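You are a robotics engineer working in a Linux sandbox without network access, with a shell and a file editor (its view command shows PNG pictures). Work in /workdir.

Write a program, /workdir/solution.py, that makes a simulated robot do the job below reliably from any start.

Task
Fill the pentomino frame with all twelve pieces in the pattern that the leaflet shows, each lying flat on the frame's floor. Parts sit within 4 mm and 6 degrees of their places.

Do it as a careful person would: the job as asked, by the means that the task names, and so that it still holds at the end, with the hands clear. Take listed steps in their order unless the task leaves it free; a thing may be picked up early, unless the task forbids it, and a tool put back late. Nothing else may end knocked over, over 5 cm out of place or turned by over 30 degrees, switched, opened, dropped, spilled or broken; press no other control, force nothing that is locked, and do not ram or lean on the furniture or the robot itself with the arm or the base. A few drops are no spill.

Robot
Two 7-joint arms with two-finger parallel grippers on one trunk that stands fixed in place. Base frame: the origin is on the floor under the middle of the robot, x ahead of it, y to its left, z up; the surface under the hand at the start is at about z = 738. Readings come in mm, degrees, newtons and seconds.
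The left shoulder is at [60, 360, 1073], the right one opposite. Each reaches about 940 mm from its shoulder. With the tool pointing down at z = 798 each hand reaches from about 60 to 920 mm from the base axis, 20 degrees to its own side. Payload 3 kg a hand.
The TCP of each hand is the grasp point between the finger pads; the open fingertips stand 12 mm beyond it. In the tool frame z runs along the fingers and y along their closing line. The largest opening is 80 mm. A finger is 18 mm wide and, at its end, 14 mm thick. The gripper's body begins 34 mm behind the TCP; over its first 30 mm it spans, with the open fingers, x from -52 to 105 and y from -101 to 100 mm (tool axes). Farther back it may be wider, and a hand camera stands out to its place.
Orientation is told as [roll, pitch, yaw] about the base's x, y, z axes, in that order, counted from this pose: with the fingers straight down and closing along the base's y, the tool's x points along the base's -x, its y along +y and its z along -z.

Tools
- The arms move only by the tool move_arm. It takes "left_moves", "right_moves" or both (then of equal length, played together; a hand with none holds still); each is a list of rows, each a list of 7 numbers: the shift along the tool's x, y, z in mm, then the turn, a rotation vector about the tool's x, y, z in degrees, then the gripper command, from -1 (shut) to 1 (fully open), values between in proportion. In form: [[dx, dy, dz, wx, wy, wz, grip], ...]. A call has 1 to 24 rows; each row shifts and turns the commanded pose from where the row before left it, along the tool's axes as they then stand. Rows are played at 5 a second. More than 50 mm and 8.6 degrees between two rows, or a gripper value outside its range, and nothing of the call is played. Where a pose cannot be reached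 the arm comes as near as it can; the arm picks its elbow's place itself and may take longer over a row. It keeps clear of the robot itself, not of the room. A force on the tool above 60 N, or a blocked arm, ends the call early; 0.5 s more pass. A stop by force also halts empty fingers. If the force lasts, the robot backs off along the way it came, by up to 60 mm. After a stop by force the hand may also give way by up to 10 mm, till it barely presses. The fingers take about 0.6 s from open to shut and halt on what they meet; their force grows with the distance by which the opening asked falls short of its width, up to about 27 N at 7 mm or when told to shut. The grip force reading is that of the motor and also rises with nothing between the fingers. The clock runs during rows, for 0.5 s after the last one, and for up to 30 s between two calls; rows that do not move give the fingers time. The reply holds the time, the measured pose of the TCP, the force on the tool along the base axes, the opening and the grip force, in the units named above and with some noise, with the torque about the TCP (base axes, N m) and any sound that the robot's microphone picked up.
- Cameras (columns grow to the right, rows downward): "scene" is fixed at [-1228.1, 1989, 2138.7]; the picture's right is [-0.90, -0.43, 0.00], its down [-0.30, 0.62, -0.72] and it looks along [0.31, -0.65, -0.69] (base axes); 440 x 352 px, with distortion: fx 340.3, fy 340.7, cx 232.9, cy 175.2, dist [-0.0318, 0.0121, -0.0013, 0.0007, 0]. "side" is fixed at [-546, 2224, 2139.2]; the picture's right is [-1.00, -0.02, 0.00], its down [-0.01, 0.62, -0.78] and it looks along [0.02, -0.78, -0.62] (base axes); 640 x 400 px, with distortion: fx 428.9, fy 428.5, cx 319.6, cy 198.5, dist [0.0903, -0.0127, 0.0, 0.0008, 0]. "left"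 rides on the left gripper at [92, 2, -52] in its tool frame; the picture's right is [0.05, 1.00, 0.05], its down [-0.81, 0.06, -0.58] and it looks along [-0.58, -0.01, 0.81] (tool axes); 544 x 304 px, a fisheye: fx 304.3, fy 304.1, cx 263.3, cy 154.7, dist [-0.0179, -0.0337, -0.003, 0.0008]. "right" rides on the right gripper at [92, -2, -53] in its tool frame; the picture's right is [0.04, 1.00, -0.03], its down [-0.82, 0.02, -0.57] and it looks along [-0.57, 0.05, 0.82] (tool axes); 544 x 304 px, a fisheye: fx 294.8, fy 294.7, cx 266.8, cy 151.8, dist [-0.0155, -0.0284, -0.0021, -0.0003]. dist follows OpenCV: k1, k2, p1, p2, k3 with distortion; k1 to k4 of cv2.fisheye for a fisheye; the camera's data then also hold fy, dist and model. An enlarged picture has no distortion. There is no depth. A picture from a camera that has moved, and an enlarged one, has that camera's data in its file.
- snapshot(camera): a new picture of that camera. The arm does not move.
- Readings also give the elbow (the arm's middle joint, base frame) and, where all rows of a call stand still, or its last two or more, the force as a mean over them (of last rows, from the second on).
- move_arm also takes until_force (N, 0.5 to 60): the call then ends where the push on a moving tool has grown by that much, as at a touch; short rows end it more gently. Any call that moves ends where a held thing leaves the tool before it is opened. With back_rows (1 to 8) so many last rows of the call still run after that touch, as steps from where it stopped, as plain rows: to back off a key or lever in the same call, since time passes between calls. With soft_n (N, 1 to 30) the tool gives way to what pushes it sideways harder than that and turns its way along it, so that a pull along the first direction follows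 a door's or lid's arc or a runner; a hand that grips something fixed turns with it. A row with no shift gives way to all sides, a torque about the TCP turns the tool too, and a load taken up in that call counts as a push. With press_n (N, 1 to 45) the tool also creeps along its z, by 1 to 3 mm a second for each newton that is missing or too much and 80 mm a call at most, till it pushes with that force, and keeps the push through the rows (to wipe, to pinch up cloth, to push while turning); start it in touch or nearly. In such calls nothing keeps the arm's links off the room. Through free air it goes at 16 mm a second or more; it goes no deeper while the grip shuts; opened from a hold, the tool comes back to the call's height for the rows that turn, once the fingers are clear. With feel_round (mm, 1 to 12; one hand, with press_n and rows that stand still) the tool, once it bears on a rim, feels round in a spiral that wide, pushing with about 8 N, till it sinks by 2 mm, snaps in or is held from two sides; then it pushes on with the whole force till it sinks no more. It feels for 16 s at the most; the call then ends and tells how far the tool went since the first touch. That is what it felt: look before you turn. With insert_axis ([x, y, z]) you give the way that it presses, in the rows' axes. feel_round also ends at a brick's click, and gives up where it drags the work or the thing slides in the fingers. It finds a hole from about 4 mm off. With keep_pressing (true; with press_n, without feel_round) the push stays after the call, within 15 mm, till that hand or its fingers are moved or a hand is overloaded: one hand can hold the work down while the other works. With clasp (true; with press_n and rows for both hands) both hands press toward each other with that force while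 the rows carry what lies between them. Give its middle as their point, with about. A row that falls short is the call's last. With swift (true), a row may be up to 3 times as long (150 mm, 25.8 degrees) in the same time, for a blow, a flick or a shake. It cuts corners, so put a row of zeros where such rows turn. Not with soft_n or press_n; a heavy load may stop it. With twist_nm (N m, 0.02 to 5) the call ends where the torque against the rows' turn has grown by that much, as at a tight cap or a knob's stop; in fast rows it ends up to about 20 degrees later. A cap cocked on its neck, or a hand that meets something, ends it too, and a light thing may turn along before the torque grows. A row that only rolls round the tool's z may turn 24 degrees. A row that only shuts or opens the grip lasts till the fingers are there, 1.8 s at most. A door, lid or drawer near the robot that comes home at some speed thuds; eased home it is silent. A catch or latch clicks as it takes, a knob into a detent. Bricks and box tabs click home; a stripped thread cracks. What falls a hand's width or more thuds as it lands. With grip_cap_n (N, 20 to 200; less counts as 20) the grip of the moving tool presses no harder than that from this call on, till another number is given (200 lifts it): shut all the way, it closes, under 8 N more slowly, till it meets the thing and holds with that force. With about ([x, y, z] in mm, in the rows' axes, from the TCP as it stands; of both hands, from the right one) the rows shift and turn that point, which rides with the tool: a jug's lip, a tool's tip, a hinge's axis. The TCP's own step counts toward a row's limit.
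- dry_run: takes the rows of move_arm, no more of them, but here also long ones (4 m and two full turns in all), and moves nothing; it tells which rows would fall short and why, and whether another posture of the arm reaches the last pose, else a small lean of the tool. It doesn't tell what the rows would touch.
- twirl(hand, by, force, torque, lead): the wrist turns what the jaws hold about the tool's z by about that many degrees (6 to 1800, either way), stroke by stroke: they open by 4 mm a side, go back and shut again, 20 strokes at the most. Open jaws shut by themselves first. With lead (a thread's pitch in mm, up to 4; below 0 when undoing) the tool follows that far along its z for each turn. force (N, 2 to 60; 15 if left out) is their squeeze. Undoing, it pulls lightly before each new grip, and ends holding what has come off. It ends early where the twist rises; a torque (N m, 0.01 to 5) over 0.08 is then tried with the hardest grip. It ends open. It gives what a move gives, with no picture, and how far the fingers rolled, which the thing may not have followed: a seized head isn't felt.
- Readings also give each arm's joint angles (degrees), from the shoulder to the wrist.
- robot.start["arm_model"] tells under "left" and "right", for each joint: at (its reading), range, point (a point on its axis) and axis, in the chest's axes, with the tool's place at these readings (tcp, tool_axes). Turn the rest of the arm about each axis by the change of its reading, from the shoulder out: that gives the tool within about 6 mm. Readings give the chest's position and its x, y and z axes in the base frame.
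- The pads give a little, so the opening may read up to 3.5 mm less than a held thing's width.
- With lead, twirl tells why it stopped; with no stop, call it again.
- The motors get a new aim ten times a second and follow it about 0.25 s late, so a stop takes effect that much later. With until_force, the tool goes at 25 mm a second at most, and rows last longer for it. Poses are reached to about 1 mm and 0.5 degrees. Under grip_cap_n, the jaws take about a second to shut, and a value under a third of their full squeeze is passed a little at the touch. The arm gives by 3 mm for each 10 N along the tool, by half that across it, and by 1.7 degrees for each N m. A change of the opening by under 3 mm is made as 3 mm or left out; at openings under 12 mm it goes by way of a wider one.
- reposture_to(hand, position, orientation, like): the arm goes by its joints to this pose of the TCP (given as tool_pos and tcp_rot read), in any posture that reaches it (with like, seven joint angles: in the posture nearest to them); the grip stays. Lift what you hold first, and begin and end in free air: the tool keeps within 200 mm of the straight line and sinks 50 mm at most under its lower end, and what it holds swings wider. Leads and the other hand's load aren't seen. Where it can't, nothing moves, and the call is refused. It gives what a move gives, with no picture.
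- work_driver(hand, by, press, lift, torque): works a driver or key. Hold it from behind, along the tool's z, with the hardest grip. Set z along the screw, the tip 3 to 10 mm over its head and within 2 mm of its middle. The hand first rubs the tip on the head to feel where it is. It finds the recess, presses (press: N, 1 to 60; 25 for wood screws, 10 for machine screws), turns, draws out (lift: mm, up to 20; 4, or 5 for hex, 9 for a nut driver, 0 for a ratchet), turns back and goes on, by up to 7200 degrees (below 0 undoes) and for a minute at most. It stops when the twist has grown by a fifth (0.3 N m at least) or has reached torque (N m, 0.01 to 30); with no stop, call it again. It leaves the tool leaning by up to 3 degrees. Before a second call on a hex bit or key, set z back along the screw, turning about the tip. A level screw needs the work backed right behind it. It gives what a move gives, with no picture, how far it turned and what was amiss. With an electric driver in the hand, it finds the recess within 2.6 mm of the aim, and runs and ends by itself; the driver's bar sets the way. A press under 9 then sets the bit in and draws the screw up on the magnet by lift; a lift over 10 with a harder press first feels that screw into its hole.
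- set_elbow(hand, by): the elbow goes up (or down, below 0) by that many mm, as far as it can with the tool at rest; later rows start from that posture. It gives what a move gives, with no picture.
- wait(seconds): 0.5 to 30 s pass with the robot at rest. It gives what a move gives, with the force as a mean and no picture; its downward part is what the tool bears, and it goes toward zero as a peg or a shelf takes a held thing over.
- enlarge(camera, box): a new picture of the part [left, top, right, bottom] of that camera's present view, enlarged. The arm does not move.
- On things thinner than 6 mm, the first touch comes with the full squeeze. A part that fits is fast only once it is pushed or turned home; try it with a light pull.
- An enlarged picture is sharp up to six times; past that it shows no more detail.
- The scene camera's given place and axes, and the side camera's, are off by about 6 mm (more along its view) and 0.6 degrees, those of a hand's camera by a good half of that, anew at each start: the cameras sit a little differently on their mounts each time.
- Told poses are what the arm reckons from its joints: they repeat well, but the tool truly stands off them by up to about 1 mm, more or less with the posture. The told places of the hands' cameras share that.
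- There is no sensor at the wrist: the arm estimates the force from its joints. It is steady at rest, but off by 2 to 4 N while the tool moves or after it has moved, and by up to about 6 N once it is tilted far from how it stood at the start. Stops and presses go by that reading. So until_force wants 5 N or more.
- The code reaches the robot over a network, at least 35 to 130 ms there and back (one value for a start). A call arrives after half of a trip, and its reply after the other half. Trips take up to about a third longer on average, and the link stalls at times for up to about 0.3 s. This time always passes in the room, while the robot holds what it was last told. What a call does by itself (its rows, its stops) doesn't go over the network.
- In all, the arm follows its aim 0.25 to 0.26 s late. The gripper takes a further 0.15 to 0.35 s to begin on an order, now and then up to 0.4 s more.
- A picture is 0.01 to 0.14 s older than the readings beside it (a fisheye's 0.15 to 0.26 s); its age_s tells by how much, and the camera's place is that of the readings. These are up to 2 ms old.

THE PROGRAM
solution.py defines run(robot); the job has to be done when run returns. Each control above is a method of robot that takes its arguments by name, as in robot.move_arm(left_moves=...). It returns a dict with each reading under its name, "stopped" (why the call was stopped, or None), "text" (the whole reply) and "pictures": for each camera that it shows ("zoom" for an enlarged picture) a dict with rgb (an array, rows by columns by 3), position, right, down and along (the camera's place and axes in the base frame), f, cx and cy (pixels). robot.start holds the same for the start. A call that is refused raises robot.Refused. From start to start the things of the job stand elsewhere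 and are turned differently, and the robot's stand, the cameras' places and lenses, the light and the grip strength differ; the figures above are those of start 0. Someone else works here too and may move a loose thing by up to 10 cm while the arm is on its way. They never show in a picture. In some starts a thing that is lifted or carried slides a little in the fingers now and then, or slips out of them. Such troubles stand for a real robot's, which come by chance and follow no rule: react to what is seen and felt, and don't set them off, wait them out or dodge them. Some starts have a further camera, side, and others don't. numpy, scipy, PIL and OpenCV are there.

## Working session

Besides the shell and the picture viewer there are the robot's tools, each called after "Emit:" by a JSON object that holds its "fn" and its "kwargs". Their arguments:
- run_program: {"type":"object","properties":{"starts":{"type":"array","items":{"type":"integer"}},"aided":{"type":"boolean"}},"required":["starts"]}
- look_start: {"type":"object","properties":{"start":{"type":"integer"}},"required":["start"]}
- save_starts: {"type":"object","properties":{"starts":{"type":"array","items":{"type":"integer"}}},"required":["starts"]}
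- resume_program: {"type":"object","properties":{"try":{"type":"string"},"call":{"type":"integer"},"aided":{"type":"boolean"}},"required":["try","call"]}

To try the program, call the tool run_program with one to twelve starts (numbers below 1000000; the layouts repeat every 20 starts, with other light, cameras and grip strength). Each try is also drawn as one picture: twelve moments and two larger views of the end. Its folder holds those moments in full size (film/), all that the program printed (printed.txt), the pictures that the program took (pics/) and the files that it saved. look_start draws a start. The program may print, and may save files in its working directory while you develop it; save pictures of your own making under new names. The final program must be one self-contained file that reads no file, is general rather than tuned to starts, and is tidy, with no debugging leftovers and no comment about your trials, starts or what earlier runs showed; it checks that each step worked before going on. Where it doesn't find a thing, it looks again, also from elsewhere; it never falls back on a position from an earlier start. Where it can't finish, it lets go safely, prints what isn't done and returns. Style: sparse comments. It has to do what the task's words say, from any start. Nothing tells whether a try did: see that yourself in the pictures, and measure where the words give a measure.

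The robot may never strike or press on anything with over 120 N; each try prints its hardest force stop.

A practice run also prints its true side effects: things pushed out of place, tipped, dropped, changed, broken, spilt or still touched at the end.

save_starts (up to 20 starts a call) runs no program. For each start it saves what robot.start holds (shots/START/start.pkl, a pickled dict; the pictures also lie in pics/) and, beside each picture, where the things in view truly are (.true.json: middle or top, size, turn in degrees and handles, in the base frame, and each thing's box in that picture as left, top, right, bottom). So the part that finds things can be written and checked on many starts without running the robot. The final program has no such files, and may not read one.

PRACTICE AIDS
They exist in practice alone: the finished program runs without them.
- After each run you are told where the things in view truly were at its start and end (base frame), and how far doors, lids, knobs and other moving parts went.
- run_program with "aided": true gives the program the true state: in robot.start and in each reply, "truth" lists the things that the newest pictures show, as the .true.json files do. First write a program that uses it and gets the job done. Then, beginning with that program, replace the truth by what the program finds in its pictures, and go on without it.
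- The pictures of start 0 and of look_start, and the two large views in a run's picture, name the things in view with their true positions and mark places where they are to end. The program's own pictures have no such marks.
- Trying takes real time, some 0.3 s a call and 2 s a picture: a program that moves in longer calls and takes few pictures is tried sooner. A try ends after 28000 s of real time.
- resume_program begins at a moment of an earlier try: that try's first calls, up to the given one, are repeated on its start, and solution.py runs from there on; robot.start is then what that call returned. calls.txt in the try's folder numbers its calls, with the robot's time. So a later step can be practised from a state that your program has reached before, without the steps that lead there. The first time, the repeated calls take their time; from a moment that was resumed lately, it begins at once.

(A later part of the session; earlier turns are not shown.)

```bash
cd /workdir && ls -la . src dev runs | head -120 && cat build.py && wc -l src/*
```

```text
.:
total 144
drwxr-xr-x  8 agent agent   4096 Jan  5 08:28 .
drwxr-xr-x 22 root  root    4096 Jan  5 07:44 ..
-rw-r--r--  1 agent agent    360 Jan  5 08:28 build.py
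drwxr-xr-x  2 agent agent   4096 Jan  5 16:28 dev
drwxr-xr-x  2 agent agent   4096 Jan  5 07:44 pics
drwxr-xr-x 64 agent agent   4096 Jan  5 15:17 runs
drwxr-xr-x 42 agent agent   4096 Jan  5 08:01 shots
-rw-r--r--  1 agent agent 103219 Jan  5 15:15 solution.py
drwxr-xr-x  2 agent agent   4096 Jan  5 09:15 src
drwxr-xr-x  3 agent agent   4096 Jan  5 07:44 start0

dev:
total 147924
drwxr-xr-x 2 agent agent      4096 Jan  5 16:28 .
drwxr-xr-x 8 agent agent      4096 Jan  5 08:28 ..
-rw-r--r-- 1 agent agent       413 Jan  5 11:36 a.txt
-rw-r--r-- 1 agent agent       273 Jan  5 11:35 b.txt
-rw-r--r-- 1 agent agent      8637 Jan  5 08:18 cal.pkl
-rw-r--r-- 1 agent agent    735038 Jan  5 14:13 cand.pkl
-rw-r--r-- 1 agent agent 128906088 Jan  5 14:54 close.pkl
-rw-r--r-- 1 agent agent       926 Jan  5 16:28 ds.py
-rw-r--r-- 1 agent agent     11929 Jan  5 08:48 e1.py
-rw-r--r-- 1 agent agent      1934 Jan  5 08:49 e2.py
-rw-r--r-- 1 agent agent      1496 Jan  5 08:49 e3.py
-rw-r--r-- 1 agent agent      9958 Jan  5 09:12 e4.py
-rw-r--r-- 1 agent agent       981 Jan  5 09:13 e5.py
-rw-r--r-- 1 agent agent      2828 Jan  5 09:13 e6.py
-rw-r--r-- 1 agent agent       357 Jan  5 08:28 ed.py
-rw-r--r-- 1 agent agent       526 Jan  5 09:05 elb.py
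-rw-r--r-- 1 agent agent      1824 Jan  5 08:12 f1.py
-rw-r--r-- 1 agent agent      1316 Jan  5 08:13 f2.py
-rw-r--r-- 1 agent agent      2187 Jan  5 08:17 f3.py
-rw-r--r-- 1 agent agent      1514 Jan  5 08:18 f4.py
-rw-r--r-- 1 agent agent      2039 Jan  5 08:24 f5.py
-rw-r--r-- 1 agent agent  16894776 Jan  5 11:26 insp.pkl
-rw-r--r-- 1 agent agent   1342456 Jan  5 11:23 job_010_start18.pkl
-rw-r--r-- 1 agent agent   1343409 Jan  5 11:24 job_010_start2.pkl
-rw-r--r-- 1 agent agent      1789 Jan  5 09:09 kin.py
-rw-r--r-- 1 agent agent      1945 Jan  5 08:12 lib.py
-rw-r--r-- 1 agent agent       270 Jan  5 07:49 m.py
-rw-r--r-- 1 agent agent       950 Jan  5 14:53 mkclose.py
-rw-r--r-- 1 agent agent      1746 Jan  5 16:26 mkspoil.py
-rw-r--r-- 1 agent agent   1198026 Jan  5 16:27 o.png
-rw-r--r-- 1 agent agent    689113 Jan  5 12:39 o1.png
-rw-r--r-- 1 agent agent      1414 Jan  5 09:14 p1.txt
-rw-r--r-- 1 agent agent        94 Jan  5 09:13 p2.txt
-rw-r--r-- 1 agent agent       808 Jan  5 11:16 pic.py
-rw-r--r-- 1 agent agent      1631 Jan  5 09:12 plan.py
-rw-r--r-- 1 agent agent      1203 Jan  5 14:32 probe_seated.py
-rw-r--r-- 1 agent agent      2415 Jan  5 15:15 probe_spoil.py
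-rw-r--r-- 1 agent agent      1145 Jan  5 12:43 probe_survey.py
-rw-r--r-- 1 agent agent       396 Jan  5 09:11 rd.py
-rw-r--r-- 1 agent agent      1932 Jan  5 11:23 replay.py
-rw-r--r-- 1 agent agent       859 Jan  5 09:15 res.py
-rw-r--r-- 1 agent agent       934 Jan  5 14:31 s1.py
-rw-r--r-- 1 agent agent      1232 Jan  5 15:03 s10.py
-rw-r--r-- 1 agent agent      1447 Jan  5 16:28 s11.py
-rw-r--r-- 1 agent agent      1057 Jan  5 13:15 s2.py
-rw-r--r-- 1 agent agent       791 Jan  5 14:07 s3.py
-rw-r--r-- 1 agent agent      1840 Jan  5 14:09 s4.py
-rw-r--r-- 1 agent agent      2414 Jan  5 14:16 s5.py
-rw-r--r-- 1 agent agent       763 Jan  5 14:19 s6.py
-rw-r--r-- 1 agent agent       202 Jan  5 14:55 s7.py
-rw-r--r-- 1 agent agent       884 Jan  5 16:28 s8.py
-rw-r--r-- 1 agent agent      1769 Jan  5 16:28 s9.py
-rw-r--r-- 1 agent agent      3145 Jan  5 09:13 sim.py
-rw-r--r-- 1 agent agent       253 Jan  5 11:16 slim.py
-rw-r--r-- 1 agent agent    101246 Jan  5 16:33 sol.py
-rw-r--r-- 1 agent agent       628 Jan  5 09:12 t.py
-rw-r--r-- 1 agent agent       178 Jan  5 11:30 t1.py
-rw-r--r-- 1 agent agent       466 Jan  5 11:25 t2.py
-rw-r--r-- 1 agent agent      1134 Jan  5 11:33 t3.py
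-rw-r--r-- 1 agent agent       818 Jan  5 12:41 t4.py
-rw-r--r-- 1 agent agent       535 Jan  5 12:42 t5.py
-rw-r--r-- 1 agent agent       839 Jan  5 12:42 t6.py
-rw-r--r-- 1 agent agent       752 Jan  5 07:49 truth.py

runs:
total 256
drwxr-xr-x 64 agent agent 4096 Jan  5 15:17 .
drwxr-xr-x  8 agent agent 4096 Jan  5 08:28 ..
drwxr-xr-x  4 agent agent 4096 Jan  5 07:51 002_start0
drwxr-xr-x  4 agent agent 4096 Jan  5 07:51 002_start1
drwxr-xr-x  4 agent agent 4096 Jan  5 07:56 003_start112
drwxr-xr-x  4 agent agent 4096 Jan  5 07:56 003_start2
drwxr-xr-x  4 agent agent 4096 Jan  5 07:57 003_start23
drwxr-xr-x  4 agent agent 4096 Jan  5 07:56 003_start47
drwxr-xr-x  4 agent agent 4096 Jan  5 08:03 005_start0
drwxr-xr-x  4 agent agent 4096 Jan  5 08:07 006_start0
drwxr-xr-x  4 agent agent 4096 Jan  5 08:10 007_start101
drwxr-xr-x  4 agent agent 4096 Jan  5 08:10 007_start202
drwxr-xr-x  4 agent agent 4096 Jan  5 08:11 007_start304
drwxr-xr-x  4 agent agent 4096 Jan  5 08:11 007_start407
drwxr-xr-x  4 agent agent 4096 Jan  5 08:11 007_start512
drwxr-xr-x  4 agent agent 4096 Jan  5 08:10 007_start614
drwxr-xr-x  4 agent agent 4096 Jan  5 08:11 007_start717
drwxr-xr-x  4 agent agent 4096 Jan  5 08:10 007_start819
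drwxr-xr-x  4 agent agent 4096 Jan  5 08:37 008_start0
drwxr-xr-x  4 agent agent 4096 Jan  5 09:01 009_start0
drwxr-xr-x  4 agent agent 4096 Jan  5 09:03 009_start13
drwxr-xr-x  4 agent agent 4096 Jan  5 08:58 009_start2
drwxr-xr-x  4 agent agent 4096 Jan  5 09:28 010_start12
drwxr-xr-x  4 agent agent 4096 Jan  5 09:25 010_start13
drwxr-xr-x  4 agent agent 4096 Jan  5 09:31 010_start17
drwxr-xr-x  4 agent agent 4096 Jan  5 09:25 010_start18
drwxr-xr-x  4 agent agent 4096 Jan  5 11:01 010_start2
drwxr-xr-x  4 agent agent 4096 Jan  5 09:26 010_start4
drwxr-xr-x  4 agent agent 4096 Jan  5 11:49 011_start1001
drwxr-xr-x  4 agent agent 4096 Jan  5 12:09 011_start1002
drwxr-xr-x  4 agent agent 4096 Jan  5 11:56 011_start1003
drwxr-xr-x  4 agent agent 4096 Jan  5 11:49 011_start1005
drwxr-xr-x  4 agent agent 4096 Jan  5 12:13 011_start1009
drwxr-xr-x  4 agent agent 4096 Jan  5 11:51 011_start1011
drwxr-xr-x  4 agent agent 4096 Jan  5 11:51 011_start1015
drwxr-xr-x  4 agent agent 4096 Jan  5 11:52 011_start1017
drwxr-xr-x  4 agent agent 4096 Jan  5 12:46 012_start2000
drwxr-xr-x  4 agent agent 4096 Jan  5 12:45 012_start2001
import glob,sys,re
final='final' in sys.argv
s=''.join(open(f).read() for f in sorted(glob.glob('/workdir/src/[a-y]_*.py')))
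if final: s=''.join(l for l in s.splitlines(True) if '#DEV' not in l)
else:
    s+=open('/workdir/src/z_dev.py').read()
    for a in sys.argv[1:]: s+='\n'+open(a).read()
open('/workdir/solution.py','w').write(s); compile(s,'s','exec')
    76 src/a_geom.py
   126 src/b_model.py
   142 src/c_vision.py
   111 src/d_find.py
   104 src/e_leaflet.py
   211 src/f_pieces.py
   235 src/g_arm.py
   107 src/h_grasp.py
   379 src/i_scene.py
   172 src/j_plan.py
   324 src/k_job.py
    44 src/z_dev.py
  2031 total
```

```bash
cd /workdir && cat src/a_geom.py src/b_model.py src/c_vision.py src/d_find.py
```

```text
"""Fills the pentomino frame in the pattern and order that the leaflet shows."""
import contextlib
import itertools

import cv2
import numpy as np
from scipy.ndimage import gaussian_filter1d
from scipy.optimize import least_squares, linear_sum_assignment, linprog
from scipy.spatial.transform import Rotation

UP = np.array([0.0, 0.0, 1.0])
FINGERS_DOWN = np.diag([-1.0, 1.0, -1.0])


# Poses are 4 x 4 matrices in mm; angles are in degrees.

def pose(rotation=None, position=(0, 0, 0)):
    result = np.eye(4)
    if rotation is not None:
        result[:3, :3] = rotation
    result[:3, 3] = position
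    return result


def inverse(t):
    return pose(t[:3, :3].T, -t[:3, :3].T @ t[:3, 3])


def apply(t, points):
    return np.asarray(points, float) @ t[:3, :3].T + t[:3, 3]


def turn(vector):
    return Rotation.from_rotvec(vector, degrees=True).as_matrix()


def turn_of(rotation):
    return Rotation.from_matrix(rotation[:3, :3]).as_rotvec(degrees=True)


def yawed(angle):
    return turn([0, 0, angle])


def yaw_of(t):
    return np.degrees(np.arctan2(t[1, 0], t[0, 0]))


def angle_between(a, b):
    return np.degrees(np.arccos(np.clip(unit(a) @ unit(b), -1, 1)))


def wrapped(angle):
    return (angle + 180) % 360 - 180


def unit(v):
    return v / (np.linalg.norm(v, axis=-1, keepdims=True) + 1e-12)


def shifted(t, by):
    return pose(t[:3, :3], t[:3, 3] + by)


def alike(a, b, distance, angle):
    off = inverse(a) @ b
    return np.linalg.norm(off[:3, 3]) < distance and np.linalg.norm(turn_of(off)) < angle


def levelled(place, height):
    return pose(yawed(yaw_of(place)), [place[0, 3], place[1, 3], height])


def tool_rotation(yaw, pitch=0.0):
    return yawed(yaw) @ turn([0, pitch, 0]) @ FINGERS_DOWN


# Proportions of the puzzle, in cells. The size of a cell is measured by the cameras.
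COLUMNS, ROWS = 10, 6
GAP = 0.03
PLAY = 0.03
WALL = 0.6
WALL_TOP = 1.1
FLOOR = 0.6
BEVEL = 0.048
BOARD_HALF = np.array([21.0, 8.5])
BOARD_MIDDLE = np.array([0.0, 3.73])
BOARD_HEIGHT = 0.7

SHAPES = {
    "F": ".## ##. .#.", "I": "#####", "L": "#### #...", "N": ".### ##..",
    "P": "### ##.", "T": "### .#. .#.", "U": "#.# ###", "V": "### ..# ..#",
    "W": ".## ##. #..", "X": ".#. ### .#.", "Y": "#### .#..", "Z": "##. .#. .##",
}
SIDES = ((1, 0), (0, 1), (-1, 0), (0, -1))
CUBE_TURNS = np.rint(Rotation.create_group("O").as_matrix())


def rays_blocked(points, eye, boxes):
    """Tells for each point whether one of the boxes lies between it and the eye."""
    way = eye - points
    rate = 1.0 / np.where(np.abs(way) < 1e-9, 1e-9, way)
    blocked = np.zeros(rate.shape[:-1], bool)
    for low, high in boxes:
        a, b = (low - points) * rate, (high - points) * rate
        enter, leave = np.minimum(a, b).max(-1), np.maximum(a, b).min(-1)
        blocked |= (enter < leave) & (leave > 0) & (enter < 1)
    return blocked


def box_distance(points, boxes):
    """Signed distance from each point to the nearest box."""
    beyond = np.maximum(boxes[:, 0] - points[..., None, :], points[..., None, :] - boxes[:, 1])
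    outside = np.linalg.norm(np.maximum(beyond, 0), axis=-1)
    return (outside + np.minimum(beyond.max(-1), 0)).min(-1)


def box_points(low, high, spacing):
    axes = [np.linspace(a, b, int(np.ceil((b - a) / spacing)) + 1) for a, b in zip(low, high)]
    return np.array(list(itertools.product(*axes)))


def finger_boxes(width):
    """What the gripper hides from its own camera, in tool axes."""
    half = width / 2
    boxes = [[[-36, -110, -120], [36, 110, -38]]]
    for low, high in (([-10, half - 1, -12], [10, half + 15.5, 13]),
                      ([-12, half + 1, -24], [12, half + 28, -4]),
                      ([-15, half + 8, -60], [15, half + 60, -14])):
        boxes += [[low, high], [[low[0], -high[1], low[2]], [high[0], -low[1], high[2]]]]
    return np.array(boxes, float)


class Body:
    """A rigid thing: solid boxes, and points along its edges with the normals of both faces."""

    def __init__(self, boxes, points, first, second, bevel, trust):
        self.boxes = np.array(boxes, float)
        self.points, self.first, self.second = points, first, second
        self.bevel, self.trust = bevel, trust
        self.corners = np.vstack([box_points(low, high, 1e6) for low, high in self.boxes])

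    def edges_seen(self, eye):
        """Where the rounded edges appear from the eye, which are in sight, and their faces' slant."""
        sight = unit(eye - self.points)
        a, b = (sight * self.first).sum(-1), (sight * self.second).sum(-1)
        both = self.first + self.second
        grazing = np.abs(b)[..., None] * self.first + np.abs(a)[..., None] * self.second
        outward = unit(np.where((a * b < 0)[..., None], grazing, both + self.second))
        points = self.points + self.bevel * (outward - both)
        seen = (np.maximum(a, b) > 0.02) & ~rays_blocked(self.points + 0.2 * both, eye, self.boxes)
        return points, seen, a, b


def sampled(edges, spacing):
    rows = []
    for start, end, first, second, trust in edges:
        start, end = np.array(start, float), np.array(end, float)
        count = max(1, round(np.linalg.norm(end - start) / spacing))
        for share in (np.arange(count) + 0.5) / count:
            rows.append([*(start + share * (end - start)), *first, *second, trust])
    rows = np.array(rows, float)
    return rows[:, :3], rows[:, 3:6], rows[:, 6:9], rows[:, 9]


def piece_body(cells, size, per_cell=6):
    """The body of a piece, with its origin at its centre of mass."""
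    middle = np.mean(cells, axis=0)
    half, up = size * (1 - GAP) / 2, UP * size / 2
    boxes, edges = [], []
    for x, y in cells:
        centre = np.array([x - middle[0], y - middle[1], 0]) * size
        reach = [size / 2 if (x + dx, y + dy) in cells else half for dx, dy in SIDES]
        boxes.append([centre - [reach[2], reach[3], size / 2], centre + [reach[0], reach[1], size / 2]])
        for dx, dy in SIDES:
            if (x + dx, y + dy) in cells:
                continue
            out, along = np.array([dx, dy, 0]), np.array([-dy, dx, 0])
            start, end = centre + (out - along) * half, centre + (out + along) * half
            edges += [(start + up, end + up, UP, out, 1), (start - up, end - up, -UP, out, 1)]
            if (x - dy, y + dx) not in cells:
                edges.append((end - up, end + up, out, along, 1))
    points, first, second, trust = sampled(edges, size / per_cell)
    return Body(boxes, points, first, second, BEVEL * size, trust)


def frame_body(size):
    """The frame, with its origin under its middle, x along the columns and y along the rows."""
    inner = (np.array([COLUMNS / 2, ROWS / 2, 0]) + [PLAY, PLAY, 0]) * size
    outer = inner + np.array([WALL, WALL, 0]) * size
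    top, floor = UP * WALL_TOP * size, UP * FLOOR * size
    boxes, edges = [[-outer, outer + floor]], []
    for dx, dy in SIDES:
        out, along = np.array([dx, dy, 0]), np.array([-dy, dx, 0])
        ends = np.array([out * inner - along * outer, (out + along) * outer + top])
        boxes.append([ends.min(0), ends.max(0)])
        edges += [((out - along) * outer + top, (out + along) * outer + top, UP, out, 1),
                  ((out - along) * inner + top, (out + along) * inner + top, UP, -out, 1),
                  ((out - along) * inner + floor, (out + along) * inner + floor, UP, -out, 0.1)]
    points, first, second, trust = sampled(edges, size / 5)
    return Body(boxes, points, first, second, 0.0, trust)


FREE = (20, 20, 20, 30, 30, 30)


def camera_pose(picture):
    u, _, v = np.linalg.svd(np.array([picture["right"], picture["down"], picture["along"]]).T)
    return pose(u @ v, picture["position"])


class View:
    """An enlarged, hence undistorted, picture from a hand's camera."""

    def __init__(self, picture, tool, width, correction):
        self.rgb = np.asarray(picture["rgb"], np.float32)[..., :3]
        self.focal = picture["f"]
        self.centre = np.array([picture["cx"], picture["cy"]]) - 0.25
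        self.told = camera_pose(picture)
        self.camera = self.told @ correction
        self.tool = tool
        self.fingers = finger_boxes(width)
        self.carried = []
        self.board = None

    @property
    def eye(self):
        return self.camera[:3, 3]

    def project(self, points):
        local = apply(inverse(self.camera), points)
        return self.focal * local[..., :2] / np.maximum(local[..., 2:], 1.0) + self.centre

    def rays(self, pixels):
        flat = (np.asarray(pixels) - self.centre) / self.focal
        return np.concatenate([flat, np.ones_like(flat[..., :1])], -1) @ self.camera[:3, :3].T

    def off_centre(self, point):
        return np.linalg.norm(self.project(point) - self.centre)

    def pixels_per_mm(self, point):
        return self.focal / max(apply(inverse(self.camera), point)[2], 20.0)

    def colours(self, pixels):
        grid = np.clip(pixels, -1e4, 1e4).astype(np.float32).reshape(len(pixels), -1, 2)
        found = cv2.remap(self.rgb, grid, None, cv2.INTER_LINEAR, borderMode=cv2.BORDER_REPLICATE)
        return found.reshape(*pixels.shape[:-1], 3)

    def shows(self, points, others=()):
        pixels = self.project(points)
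        inside = ((pixels > 3) & (pixels < np.array(self.rgb.shape[1::-1]) - 4)).all(-1)
        for place, boxes in ((self.tool, self.fingers), *self.carried, *others):
            back = inverse(place)
            inside &= ~rays_blocked(apply(back, points), apply(back, self.eye), boxes)
        return inside


def tones(rgb):
    """Log brightness and two log colour ratios, weighted so that hue counts more than shade."""
    r, g, b = np.moveaxis(np.log(np.asarray(rgb, np.float32) + 14), -1, 0)
    return np.stack([(r + g + b) / 3, 1.3 * (r - g), 0.65 * (r + g) - 1.3 * b], -1)


def edge_marks(view, body, place, reach, others):
    """Searches the picture across each visible edge point; gives the three best steps of each."""
    points, seen, a, b = body.edges_seen(apply(inverse(place), view.eye))
    below = body.points + 0.1 * body.second - 2.5 * body.first * (a * b > 0)[:, None]
    seen &= view.shows(apply(place, points), others) & view.shows(apply(place, below), others)
    if seen.sum() < 4:
        return None
    slant = np.minimum(a, b)[seen]
    points, world = points[seen], apply(place, points[seen])
    pixels = view.project(world)
    along = unit(view.project(world + np.cross(body.first, body.second)[seen] @ place[:3, :3].T) - pixels)
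    across = along[:, ::-1] * [1, -1]
    span = max(2.0, reach * view.pixels_per_mm(world.mean(0)))
    steps = np.arange(-np.ceil(span) - 2, np.ceil(span) + 2.1, 0.5)
    grid = (pixels[:, None, None] + steps[:, None, None] * across[:, None, None]
            + np.linspace(-2, 2, 5)[:, None] * along[:, None, None])
    profile = view.colours(grid).mean(2)
    slope = 2 * gaussian_filter1d(profile, 1.4, axis=1, order=1)
    slope -= 0.5 * slope.mean(-1, keepdims=True)
    steep = np.linalg.norm(slope, axis=-1)
    left, middle, right = steep[:, :-2], steep[:, 1:-1], steep[:, 2:]
    contrast = middle / (profile[:, 1:-1].mean(-1) + 25)
    peak = (middle > left) & (middle >= right) & (np.abs(steps[1:-1]) <= span)
    offset = steps[1:-1] + 0.25 * (left - right) / np.minimum(left - 2 * middle + right, -1e-6)
    strength = peak * contrast ** 2 / (contrast ** 2 + 0.015 ** 2)
    strength *= np.minimum(1, 1.6 * contrast / ((contrast * peak).max(1, keepdims=True) + 1e-9))
    best = np.argsort(-strength, axis=1)[:, :3]
    return {
        "view": view, "points": points, "across": across,
        "lines": (pixels * across).sum(1)[:, None] + np.take_along_axis(offset * peak, best, 1),
        "strength": np.take_along_axis(strength, best, 1),
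        "trust": body.trust[seen] * np.where(slant < -0.02, 1.0, 0.25), "span": span,
    }


class Fit:
    def __init__(self, place, support=0.0, count=0):
        self.place, self.support, self.count = place, support, count


def by_support(fit):
    return fit.support


def fit_edges(views, body, guess, reaches, freedom=FREE, others=()):
    """Moves a body until its edges lie on those of the pictures.

    freedom is the expected error of the guess along and about the body's axes.
    """
    place, stiffness = guess, 1.0 / np.square(freedom, dtype=float)
    for reach in reaches:
        marks = [m for m in (edge_marks(v, body, place, reach, others) for v in views) if m]
        if not marks:
            return Fit(guess)
        for narrowing in (0.7, 0.5, 0.35, 0.25):
            moved = inverse(guess) @ place
            normal, pull = np.diag(stiffness), -stiffness * np.r_[moved[:3, 3], turn_of(moved)]
            supported = total = 0.0
            for m in marks:
                view = m["view"]
                to_camera = inverse(view.camera) @ place
                local = apply(to_camera, m["points"])
                depth = np.maximum(local[:, 2:], 10.0)
                flat = (local[:, :2] / depth * m["across"]).sum(1)
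                misses = m["lines"] - (view.focal * flat + m["across"] @ view.centre)[:, None]
                weights = m["strength"] / (1 + (misses / max(1.0, narrowing * m["span"])) ** 2) ** 2
                choice = weights.argmax(1)[:, None]
                miss, weight, strength = (np.take_along_axis(x, choice, 1)[:, 0]
                                          for x in (misses, weights, m["strength"]))
                by_shift = (view.focal / depth * np.c_[m["across"], -flat]) @ to_camera[:3, :3]
                slopes = np.c_[by_shift, np.radians(np.cross(m["points"], by_shift))]
                weighted = slopes.T * weight * m["trust"] / max(1.0, 0.25 * m["span"]) ** 2
                normal += weighted @ slopes
                pull += weighted @ miss
                tolerance = 0.8 + 0.25 * view.focal / depth[:, 0]
                supported += (m["trust"] * strength * (np.abs(miss) < tolerance)).sum()
                total += m["trust"].sum()
            step = np.linalg.solve(normal, pull)
            place = place @ pose(turn(step[3:]), step[:3])
    return Fit(place, supported / total, total)


class Chart:
    """A picture redrawn on a plane, with one map of edge strength for each direction."""

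    DIRECTIONS = 12

    def __init__(self, view, plane, half, step, others=()):
        self.view, self.plane, self.step = view, plane, step
        self.half = np.ceil(np.asarray(half) / step).astype(int)
        xs, ys = (np.arange(-n, n + 1) * step for n in self.half)
        self.world = apply(plane, np.stack(np.meshgrid(xs, ys, [0.0]), -1)[:, :, 0])
        self.valid = view.shows(self.world, others)
        self.rgb = np.mean([view.colours(view.project(self.world + plane[:3, :2] @ nudge * step / 3))
                            for nudge in np.array(SIDES)], axis=0)
        self.tones = tones(self.rgb)
        gx, gy = (cv2.Scharr(self.tones, cv2.CV_32F, *d, scale=1 / 32) for d in ((1, 0), (0, 1)))
        xx, yy, xy = (gx * gx).sum(-1), (gy * gy).sum(-1), (gx * gy).sum(-1)
        strength = (xx + yy) / (xx + yy + 0.06 ** 2)
        facing = np.arctan2(2 * xy, xx - yy) / 2
        self.maps = []
        for k in range(self.DIRECTIONS):
            aligned = strength * np.sin(facing - k * np.pi / self.DIRECTIONS) ** 8
            aligned = np.where(self.valid, aligned, 0.3).astype(np.float32)
            self.maps.append(cv2.GaussianBlur(aligned, (0, 0), 0.7))

    def marks(self, points, directions, weights):
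        """Template entries (map, column, row, weight) for edge points given in the plane's axes."""
        kinds = np.rint(np.arctan2(directions[:, 1], directions[:, 0]) / np.pi * self.DIRECTIONS)
        return self.spots(points, kinds.astype(int) % self.DIRECTIONS, weights)

    def spots(self, points, kinds, weights):
        columns, rows = np.rint(points[:, :2] / self.step).astype(int).T.tolist()
        kinds, weights = (np.broadcast_to(x, len(points)).tolist() for x in (kinds, weights))
        return list(zip(kinds, columns, rows, weights))

    def scores(self, templates, extra=(), within=None):
        """Each template's score at each place up to some way from the middle, and those places."""
        margin = max(max(abs(m[1]), abs(m[2])) for template in templates for m in template)
        maps = [np.pad(m, margin) for m in (*self.maps, *extra)]
        left, top = (0, 0) if within is None else np.maximum(self.half - round(within / self.step), 0)
        height, width = self.valid.shape[0] - 2 * top, self.valid.shape[1] - 2 * left
        scores = np.zeros((len(templates), height, width), np.float32)
        for score, template in zip(scores, templates):
            for kind, column, row, weight in template:
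                x, y = margin + left + column, margin + top + row
                cv2.scaleAdd(maps[kind][y:y + height, x:x + width], weight, score, score)
        return scores.reshape(len(templates), -1), self.world[top:top + height, left:left + width].reshape(-1, 3)

    def match(self, templates, extra=(), within=None):
        """The best score, its place and the template's number, for each template; best first."""
        scores, places = self.scores(templates, extra, within)
        return [(scores[k].max(), places[scores[k].argmax()], k) for k in np.argsort(-scores.max(1))]

    def peaks(self, templates, extra, count, apart):
        """As match, but for the best few places that lie well apart."""
        scores, places = self.scores(templates, extra)
        best = scores.max(0)
        for _ in range(count):
            k = best.argmax()
            yield best[k], places[k], scores[:, k].argmax()
            best[np.linalg.norm(places - places[k], axis=1) < apart] = -1


def find_frame(view, size, guess, half, yaws):
    """The frame as one picture shows it on a chart round a guess, supposing cells of the given size."""
    body, top = frame_body(size), UP * WALL_TOP * size
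    chart = Chart(view, pose(None, guess[:3, 3] + top), half, max(half) / 100)
    rim = np.flatnonzero(body.trust == 1)[::3]
    points, directions = body.points[rim], np.cross(body.first, body.second)[rim]
    choices = list(itertools.product([yawed(yaw_of(guess) + yaw) for yaw in yaws], np.arange(0.9, 1.11, 0.02)))
    templates = [chart.marks(scale * points @ r.T, directions @ r.T, 1 / len(rim)) for r, scale in choices]
    best = Fit(guess)
    for _, point, number in chart.match(templates)[:20]:
        if best.support < 0.95:
            rotation, scale = choices[number]
            start = pose(rotation, view.eye + (point - view.eye) / scale - top)
            best = max(best, fit_edges([view], body, start, (5, 3, 2, 1), (20, 20, 20, 0.2, 0.2, 5)), key=by_support)
    return fit_edges([view], body, best.place, (1.5, 1, 1))


def calibrate(sightings, touches, size):
    """Finds each camera's mounting error, the frame's pose and the cell size.

    A sighting is (hand, the camera's told pose, the frame's pose in the camera for that size).
    A touch is a height at which the fingertips met the frame's floor.
    """
    hands = sorted({hand for hand, _, _ in sightings})
    first = sightings[0][1] @ sightings[0][2]

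    def unpack(x):
        errors = {hand: pose(turn(e[3:]), e[:3]) for hand, e in zip(hands, x[5:].reshape(-1, 6))}
        return errors, pose(yawed(x[3]), x[:3]), size * x[4]

    def offsets(x):
        errors, frame, _ = unpack(x)
        return [inverse(frame) @ told @ errors[hand] @ pose(seen[:3, :3], seen[:3, 3] * x[4])
                for hand, told, seen in sightings]

    def misses(x):
        return np.concatenate([(x[5:].reshape(-1, 6) / [4, 4, 4, 0.6, 0.6, 0.6]).ravel(), [(x[4] - 1) / 0.03],
                               (np.array(touches) - x[2] - FLOOR * size * x[4]) / 0.15,
                               *[np.r_[off[:3, 3] / 0.4, turn_of(off) / 0.1] for off in offsets(x)]])

    start = np.r_[first[:3, 3], yaw_of(first), 1.0, np.zeros(6 * len(hands))]
    best = least_squares(misses, start, loss="soft_l1", f_scale=2.0, x_scale="jac").x
    strays = [np.linalg.norm(off[:3, 3]) for off in offsets(best)]
    trace("strays", np.array(strays), quiet=max(strays) < 1.5)  #DEV
    if max(strays) > 2.5 and len(sightings) > 3:
        return calibrate([s for s, stray in zip(sightings, strays) if stray < max(strays)], touches, size)
    return unpack(best)
```

```bash
cd /workdir && cat src/e_leaflet.py src/f_pieces.py
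```

```text
# The leaflet leans behind the board. Its panels run in rows of five: the empty frame,
# one step for each piece, the finished puzzle, and last the plan from above.
LEAFLET_SLOPE = 62.5
LEAFLET_SET_BACK = 22.0
PANEL = np.array([80.0, 85.0])
PLAN_WIDTH = 72.5
PLAN_IN_CELLS = np.array([COLUMNS, ROWS]) + 2 * (WALL + PLAY)


def plan_body():
    half = np.r_[PLAN_IN_CELLS / PLAN_IN_CELLS[0] * PLAN_WIDTH / 2, 0]
    sides = [(np.array([dx, dy, 0]), np.array([-dy, dx, 0])) for dx, dy in SIDES]
    edges = [((out - along) * half, (out + along) * half, UP, out, 1) for out, along in sides]
    points, first, second, trust = sampled(edges, 3.0)
    return Body([[-half - UP, half]], points, first, second, 0.0, trust)


def against_paper(chart):
    """The chart's colours as shares of the white of the paper nearby."""
    reach = round(70 / chart.step)
    white = cv2.dilate(cv2.blur(chart.rgb * chart.valid[..., None], (3, 3)), np.ones((reach, reach)))
    return chart.rgb / np.maximum(cv2.blur(white, (reach // 2, reach // 2)), 20)


def find_plan(view, sheet):
    """The pose of the plan from above: a dark, upright rectangle with paper all round it."""
    chart = Chart(view, sheet @ pose(None, (0, 130, 0)), (360, 150), 1.5)
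    paper = np.clip(3 * against_paper(chart).min(-1) - 1.4, 0, 1).astype(np.float32)
    body = plan_body()
    weight, kind = 0.5 / len(body.points), Chart.DIRECTIONS
    choices = list(itertools.product((-3, 0, 3), np.arange(0.9, 1.11, 0.025)))
    templates = []
    for tilt, scale in choices:
        points = scale * body.points @ yawed(tilt).T
        templates.append(chart.marks(points, np.cross(body.first, body.second), weight)
                         + chart.spots(points + 2 * body.second, kind, weight)
                         + chart.spots(points - 2 * body.second, kind, -weight))
    score, point, number = chart.match(templates, [paper])[0]
    tilt, scale = choices[number]
    if score < 0.6:
        return None
    return pose(sheet[:3, :3] @ yawed(tilt), view.eye + (point - view.eye) / scale)


def placements():
    for name, drawing in SHAPES.items():
        cells = np.array([(x, y) for y, row in enumerate(drawing.split())
                          for x, mark in enumerate(row) if mark == "#"])
        forms = set()
        for order, sx, sy in itertools.product((1, -1), repeat=3):
            form = cells[:, ::order] * (sx, sy)
            forms.add(tuple(sorted(map(tuple, (form - form.min(0)).tolist()))))
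        for form in sorted(forms):
            width, height = np.max(form, axis=0)
            for dx, dy in itertools.product(range(COLUMNS - width), range(ROWS - height)):
                yield name, [(x + dx, y + dy) for x, y in form]


def read_pattern(view, plan):
    """The cells of each piece: the tiling whose pieces are most even in colour. None if unclear."""
    fit = fit_edges([view], plan_body(), plan, (2.5, 1.5, 1, 0.5), (3, 3, 10, 5, 5, 3))
    grid = np.stack(np.meshgrid(np.arange(COLUMNS), np.arange(ROWS), [0], indexing="ij"), -1)
    spots = grid - [(COLUMNS - 1) / 2, (ROWS - 1) / 2, 0] + box_points([-0.2, -0.2, 0], [0.2, 0.2, 0], 0.1)
    pixels = view.project(apply(fit.place, spots * PLAN_WIDTH / PLAN_IN_CELLS[0]))
    shades = np.median(tones(view.colours(pixels)), axis=2)
    options = list(placements())
    covers = np.zeros((COLUMNS * ROWS + len(SHAPES), len(options)))
    strays = np.zeros((len(options), 5))
    for number, (name, cells) in enumerate(options):
        xs, ys = np.array(cells).T
        covers[xs * ROWS + ys, number] = covers[COLUMNS * ROWS + list(SHAPES).index(name), number] = 1
        strays[number] = np.linalg.norm(shades[xs, ys] - np.median(shades[xs, ys], axis=0), axis=1)
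    tiling = linprog(np.minimum(strays, 0.3).sum(1), A_eq=covers, b_eq=np.ones(len(covers)),
                     bounds=(0, 1), integrality=np.ones(len(options)), options={"time_limit": 20})
    if tiling.x is None or (strays[tiling.x > 0.5] > 0.2).sum() > 3:
        return None
    return dict(options[number] for number in np.flatnonzero(tiling.x > 0.5))


def read_steps(view, plan, pattern):
    """The pieces in the order of the steps, each with its printed tone.

    A step shows its new piece in full colour and the earlier ones pale.
    """
    middle = np.r_[PANEL * [-2, 1], 0]
    chart = Chart(view, plan @ pose(None, middle), PANEL * [2.5, 1.5], 1.0)
    shades = tones(200 * against_paper(chart))

    def patch(point, half):
        x, y = np.rint((point - middle[:2]) / chart.step).astype(int) + chart.half
        return np.s_[max(y - half, 0):y + half + 1, max(x - half, 0):x + half + 1]

    names, printed = list(pattern), []
    for name in names:
        points = (np.array(pattern[name]) - [(COLUMNS - 1) / 2, (ROWS - 1) / 2]) * PLAN_WIDTH / PLAN_IN_CELLS[0]
        printed.append(np.median([shades[patch(point, 1)] for point in points], axis=(0, 1, 2)))
    likeness = np.exp(-np.sum((shades[:, :, None] - np.array(printed)) ** 2, -1) / (2 * 0.2 ** 2))
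    likeness = cv2.blur(likeness.astype(np.float32), (3, 7))
    scores = [likeness[patch(PANEL * [k % 5 - 4, 2 - k // 5] + [0, 2], 28)].max((0, 1))
              for k in range(1, len(names) + 1)]
    _, order = linear_sum_assignment(np.array(scores), maximize=True)
    return {names[k]: printed[k] for k in order}


# A piece's tone against the grey board is about its printed tone less this.
PRINT_TO_BOARD = np.array([4.58, 0.08, 0.12])
SURE, LIKELY = 0.8, 0.62

# How far edges are searched for in each round of a fit, in mm.
ROUGH = (4, 3, 2, 1.2, 0.8)
CLOSE = (5, 3, 2, 1.2, 0.8, 0.6)
FINE = (1.2, 0.8, 0.5)


class Piece:
    def __init__(self, name, cells, printed, size):
        self.name, self.cells, self.size = name, cells, size
        self.tone = printed - PRINT_TO_BOARD
        self.body = piece_body(cells, size)
        self.sketch = piece_body(cells, size, 3)
        middle = np.mean(cells, axis=0)
        self.centres = np.c_[(cells - middle) * size, np.zeros(len(cells))]
        self.home = pose(None, np.r_[middle - [(COLUMNS - 1) / 2, (ROWS - 1) / 2], FLOOR + 0.5] * size)
        self.symmetries = [pose(r) for r in CUBE_TURNS
                           if (box_distance(self.centres @ r.T, self.body.boxes) < -0.45 * size).all()]
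        self.place = self.last_place = None
        self.seat = None
        self.not_at = []
        self.tries = 0
        self.stuck = False

    def is_home(self):
        return self.seat is not None and alike(self.seat, self.home, 3.1, 4)

    def faces(self):
        """One rotation for each distinct side that can be up, the proper side first."""
        found = []
        for vector in ([0, 0, 0], [180, 0, 0], [90, 0, 0], [-90, 0, 0], [0, 90, 0], [0, -90, 0]):
            up = turn(vector)[2]
            if not any(np.allclose(r[2] @ s[:3, :3], up) for r in found for s in self.symmetries):
                found.append(turn(vector))
        return found

    def flips_needed(self, up):
        """How often the piece has to be tipped over once it has settled with this direction up."""
        axis = np.abs(up).argmax()
        side = np.sign(up[axis])
        if any(twin[2, axis] == side for twin in self.symmetries):
            return 0
        if axis == 2:
            return 2
        heights = self.centres[:, axis] * side
        feet = self.centres[heights < heights.min() + 1, 1 - axis]
        return 1 if feet.min() < 0.35 * self.size and feet.max() > -0.35 * self.size else 3

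    def top_faces(self, place):
        """The middles of the topmost cube faces, those nearest to the centre of mass first."""
        axis = np.abs(place[2, :3]).argmax()
        up = np.eye(3)[axis] * np.sign(place[2, axis])
        top = self.centres[self.centres @ up > (self.centres @ up).max() - 1]
        return apply(place, sorted(top, key=np.linalg.norm) + up * self.size / 2)

    def beside(self, side):
        """The cells that border on the piece's home on one side; they may lie outside the frame."""
        return {(x + side[0], y + side[1]) for x, y in self.cells} - set(self.cells)

    def nearest_twin(self, place, rotation):
        """Of the poses that look the same as place, the one turned most like rotation."""
        return max((place @ s for s in self.symmetries), key=lambda t: np.trace(rotation.T @ t[:3, :3]))

    def top_spots(self, rotation):
        """Points on the cube faces that look upward."""
        axis = np.abs(rotation[2]).argmax()
        spread = np.roll(box_points([0.51, -0.28, -0.28], [0.51, 0.28, 0.28], 1), axis, axis=1)
        spots = self.centres[:, None] + spread * np.sign(rotation[2, axis]) * self.size
        return spots.reshape(-1, 3)

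    def likeness(self, shades, board):
        off = (shades - board - self.tone) / np.array([0.45, 0.3, 0.36]) / (0.75 + 0.4 * np.linalg.norm(self.tone[1:]))
        return np.exp(-0.5 * (off ** 2).sum(-1)).astype(np.float32)

    def colour_map(self, chart):
        return np.where(chart.valid, self.likeness(chart.tones, chart.view.board), np.float32(0.15))

    def template(self, chart, rotation, eye):
        """How the piece looks on a level chart through its top; eye is relative to the piece."""
        def charted(points):
            points = points @ rotation.T
            return eye + (points - eye) * (self.size / 2 - eye[2]) / (points[:, 2:] - eye[2])

        body, own_eye = self.sketch, rotation.T @ eye
        points, seen, a, b = body.edges_seen(own_eye)
        weights = np.where(a * b < 0, 1.0, 0.4)[seen]
        flat = charted(points[seen])
        along = charted((points + np.cross(body.first, body.second))[seen]) - flat
        inside, outside = self.top_spots(rotation), (points + 4 * (body.first + body.second))[seen][::2]
        inside, outside = (p[~rays_blocked(own_eye + (p - own_eye) * depth, own_eye, body.boxes)]
                           for p, depth in ((inside, 1), (outside, 2)))
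        return (chart.marks(flat, along, weights / weights.sum())
                + chart.spots(charted(inside), Chart.DIRECTIONS, 0.6 / max(len(inside), 1))
                + chart.spots(charted(outside), Chart.DIRECTIONS, -0.35 / max(len(outside), 1)))


def blending(view, body, place, others):
    """The share of a body's outline beyond which its own tone goes on, as it does along a longer thing."""
    eye = apply(inverse(place), view.eye)
    points, seen, a, b = body.edges_seen(eye)
    outward = unit(np.cross(np.cross(body.first, body.second), points - eye))
    outward *= np.sign((outward * (body.first + body.second)).sum(1))[:, None]
    samples = points + np.array([-3.0, 3.5, 8.0])[:, None, None] * outward
    seen &= (a * b < 0) & view.shows(apply(place, points), others)
    seen &= ~rays_blocked(2 * samples[1] - eye, eye, body.boxes)
    shades = tones(view.colours(view.project(apply(place, samples))))
    contrast = np.linalg.norm(shades[1:] - shades[0], axis=-1).max(0)
    return np.exp(-(contrast[seen] / 0.12) ** 2).sum() / max(seen.sum(), 1)


def fit_piece(views, piece, guess, reaches, freedom=FREE, others=()):
    """Fits a piece's edges, and marks the fit down unless its top is of the piece's one colour."""
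    fit = fit_edges(views, piece.body, guess, reaches, freedom, others)
    spots = apply(fit.place, piece.top_spots(fit.place[:3, :3]))
    patch = box_points([-1.5, -1.5, 0], [1.5, 1.5, 0], 1)
    shades = np.vstack([tones(view.colours(view.project(spots[:, None] + patch)).mean(1))
                        [view.shows(spots, [(fit.place, piece.body.boxes), *others])] for view in views])
    if len(shades) < 3 or fit.count < 8:
        return Fit(fit.place)
    usual = np.median(shades, axis=0)
    strays = np.linalg.norm((shades - usual) * [0.7, 1, 1], axis=1) > 0.2 + 0.12 * np.linalg.norm(usual[1:])
    # From near by the edges tell enough; a sheen or the hand's shadow should not count for much.
    weight = 0.3 if np.linalg.norm(fit.place[:3, 3] - views[0].eye) < 250 else 0.8
    fit.support *= (1 - weight * strays.mean()) * min(1.0, 0.35 + 3 * piece.likeness(usual, views[0].board) ** weight)
    return fit


def fit_loose(view, piece, guess, reaches=ROUGH, freedom=FREE, others=()):
    """Fits a piece that lies by itself, and so has to stand out all round."""
    fit = fit_piece([view], piece, guess, reaches, freedom, others)
    fit.support *= max(0.68, 1 - 5 * blending(view, piece.body, fit.place, others))
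    return fit


def pose_near(view, piece, point, face, others):
    """The best fit of a piece that lies near a point with one side up, level or leaning."""
    chart = Chart(view, pose(None, point), (80, 80), 2.0, others)
    middle = point - UP * piece.size / 2
    leans = [np.eye(3)] + [turn(yawed(way) @ [lean, 0, 0]) for lean, step in ((17, 60), (33, 40))
                           for way in range(0, 360, step)]
    colour = piece.colour_map(chart)

    def ranked(rotations):
        found = chart.match([piece.template(chart, r, view.eye - middle) for r in rotations], [colour], 28)
        return [pose(rotations[number], spot - UP * piece.size / 2) for _, spot, number in found]

    level = ranked([yawed(yaw) @ face for yaw in range(0, 360, 8)])
    guesses = ranked([lean @ guess[:3, :3] for guess in level[:14] for lean in leans])
    return max((fit_loose(view, piece, guess, others=others) for guess in guesses[:6]), key=by_support)


def slid_poses(view, piece):
    """Likely poses of a level piece that has been pushed aside a little."""
    chart = Chart(view, pose(None, piece.place[:3, 3] + UP * piece.size / 2), (85, 85), 2.0)
    rotations = [yawed(yaw) @ piece.place[:3, :3] for yaw in range(-28, 29, 4)]
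    templates = [piece.template(chart, r, view.eye - piece.place[:3, 3]) for r in rotations]
    return [pose(rotations[number], spot - UP * piece.size / 2)
            for _, spot, number in chart.match(templates, [piece.colour_map(chart)], 34)[:4]]


def by_outline(charts, piece, face, others):
    """Fits of a piece with one side up where its outline matches best, each with its view; quick ones first."""
    rotations = [yawed(yaw) @ face for yaw in np.arange(0, 360, 7.5)]
    templates = [piece.template(charts[0], r, 1e4 * UP) for r in rotations]
    spots = [(*spot, chart.view) for chart in charts
             for spot in chart.peaks(templates, [piece.colour_map(chart)], 5, 40)]
    spots = sorted(spots, key=lambda spot: -spot[0])[:10]
    for _, point, number, view in spots:
        yield fit_loose(view, piece, pose(rotations[number], point - UP * piece.size / 2), others=others), view
    for _, point, _, view in spots[:6]:
        yield pose_near(view, piece, point, face, others), view


def proper_sightings(charts, piece, others):
    """Fits of a piece where it last lay, and then elsewhere with its proper side up."""
    if piece.last_place is not None:
        view = min((chart.view for chart in charts), key=lambda v: v.off_centre(piece.last_place[:3, 3]))
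        yield fit_loose(view, piece, piece.last_place, others=others), view
    yield from by_outline(charts, piece, np.eye(3), others)


def odd_sightings(charts, piece, others):
    """Fits of a piece on any side where it last was or where its colour stands out, and then upside down."""
    spots = []
    for chart in charts:
        around = tones(cv2.medianBlur(chart.rgb.astype(np.uint8), 41))
        distinct = chart.valid * (1 - np.exp(-((chart.tones - around) ** 2).sum(-1) / 0.18 ** 2))
        patches = cv2.blur(cv2.erode(distinct * np.sqrt(piece.colour_map(chart)), np.ones((5, 5))), (9, 9))
        spots += [(*spot, chart.view) for spot in chart.peaks([[(Chart.DIRECTIONS, 0, 0, 1.0)]], [patches], 4, 40)]
    spots = [(point, view) for _, point, _, view in sorted(spots, key=lambda spot: -spot[0])[:7]]
    if piece.last_place is not None:
        below = [(np.r_[piece.last_place[:2, 3], chart.plane[2, 3]], chart.view) for chart in charts]
        spots = sorted(below, key=lambda spot: spot[1].off_centre(spot[0]))[:2] + spots
    for point, view in spots:
        yield max((pose_near(view, piece, point, face, others) for face in piece.faces()), key=by_support), view
    yield from by_outline(charts, piece, turn([180, 0, 0]), others)


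def board_tone(view, frame, size):
    """The tone of the grey board in a picture, which tells the light and the camera's cast."""
    points = box_points(np.r_[BOARD_MIDDLE - BOARD_HALF + 1, 0], np.r_[BOARD_MIDDLE + BOARD_HALF - 1, 0], 0.7)
    points = apply(frame, size * points[(np.abs(points[:, :2]) > PLAN_IN_CELLS / 2 + 1).any(1)])
    points = points[view.shows(points)]
    if len(points) < 25:
        return None
    return np.median(tones(view.colours(view.project(points))), axis=0)
```

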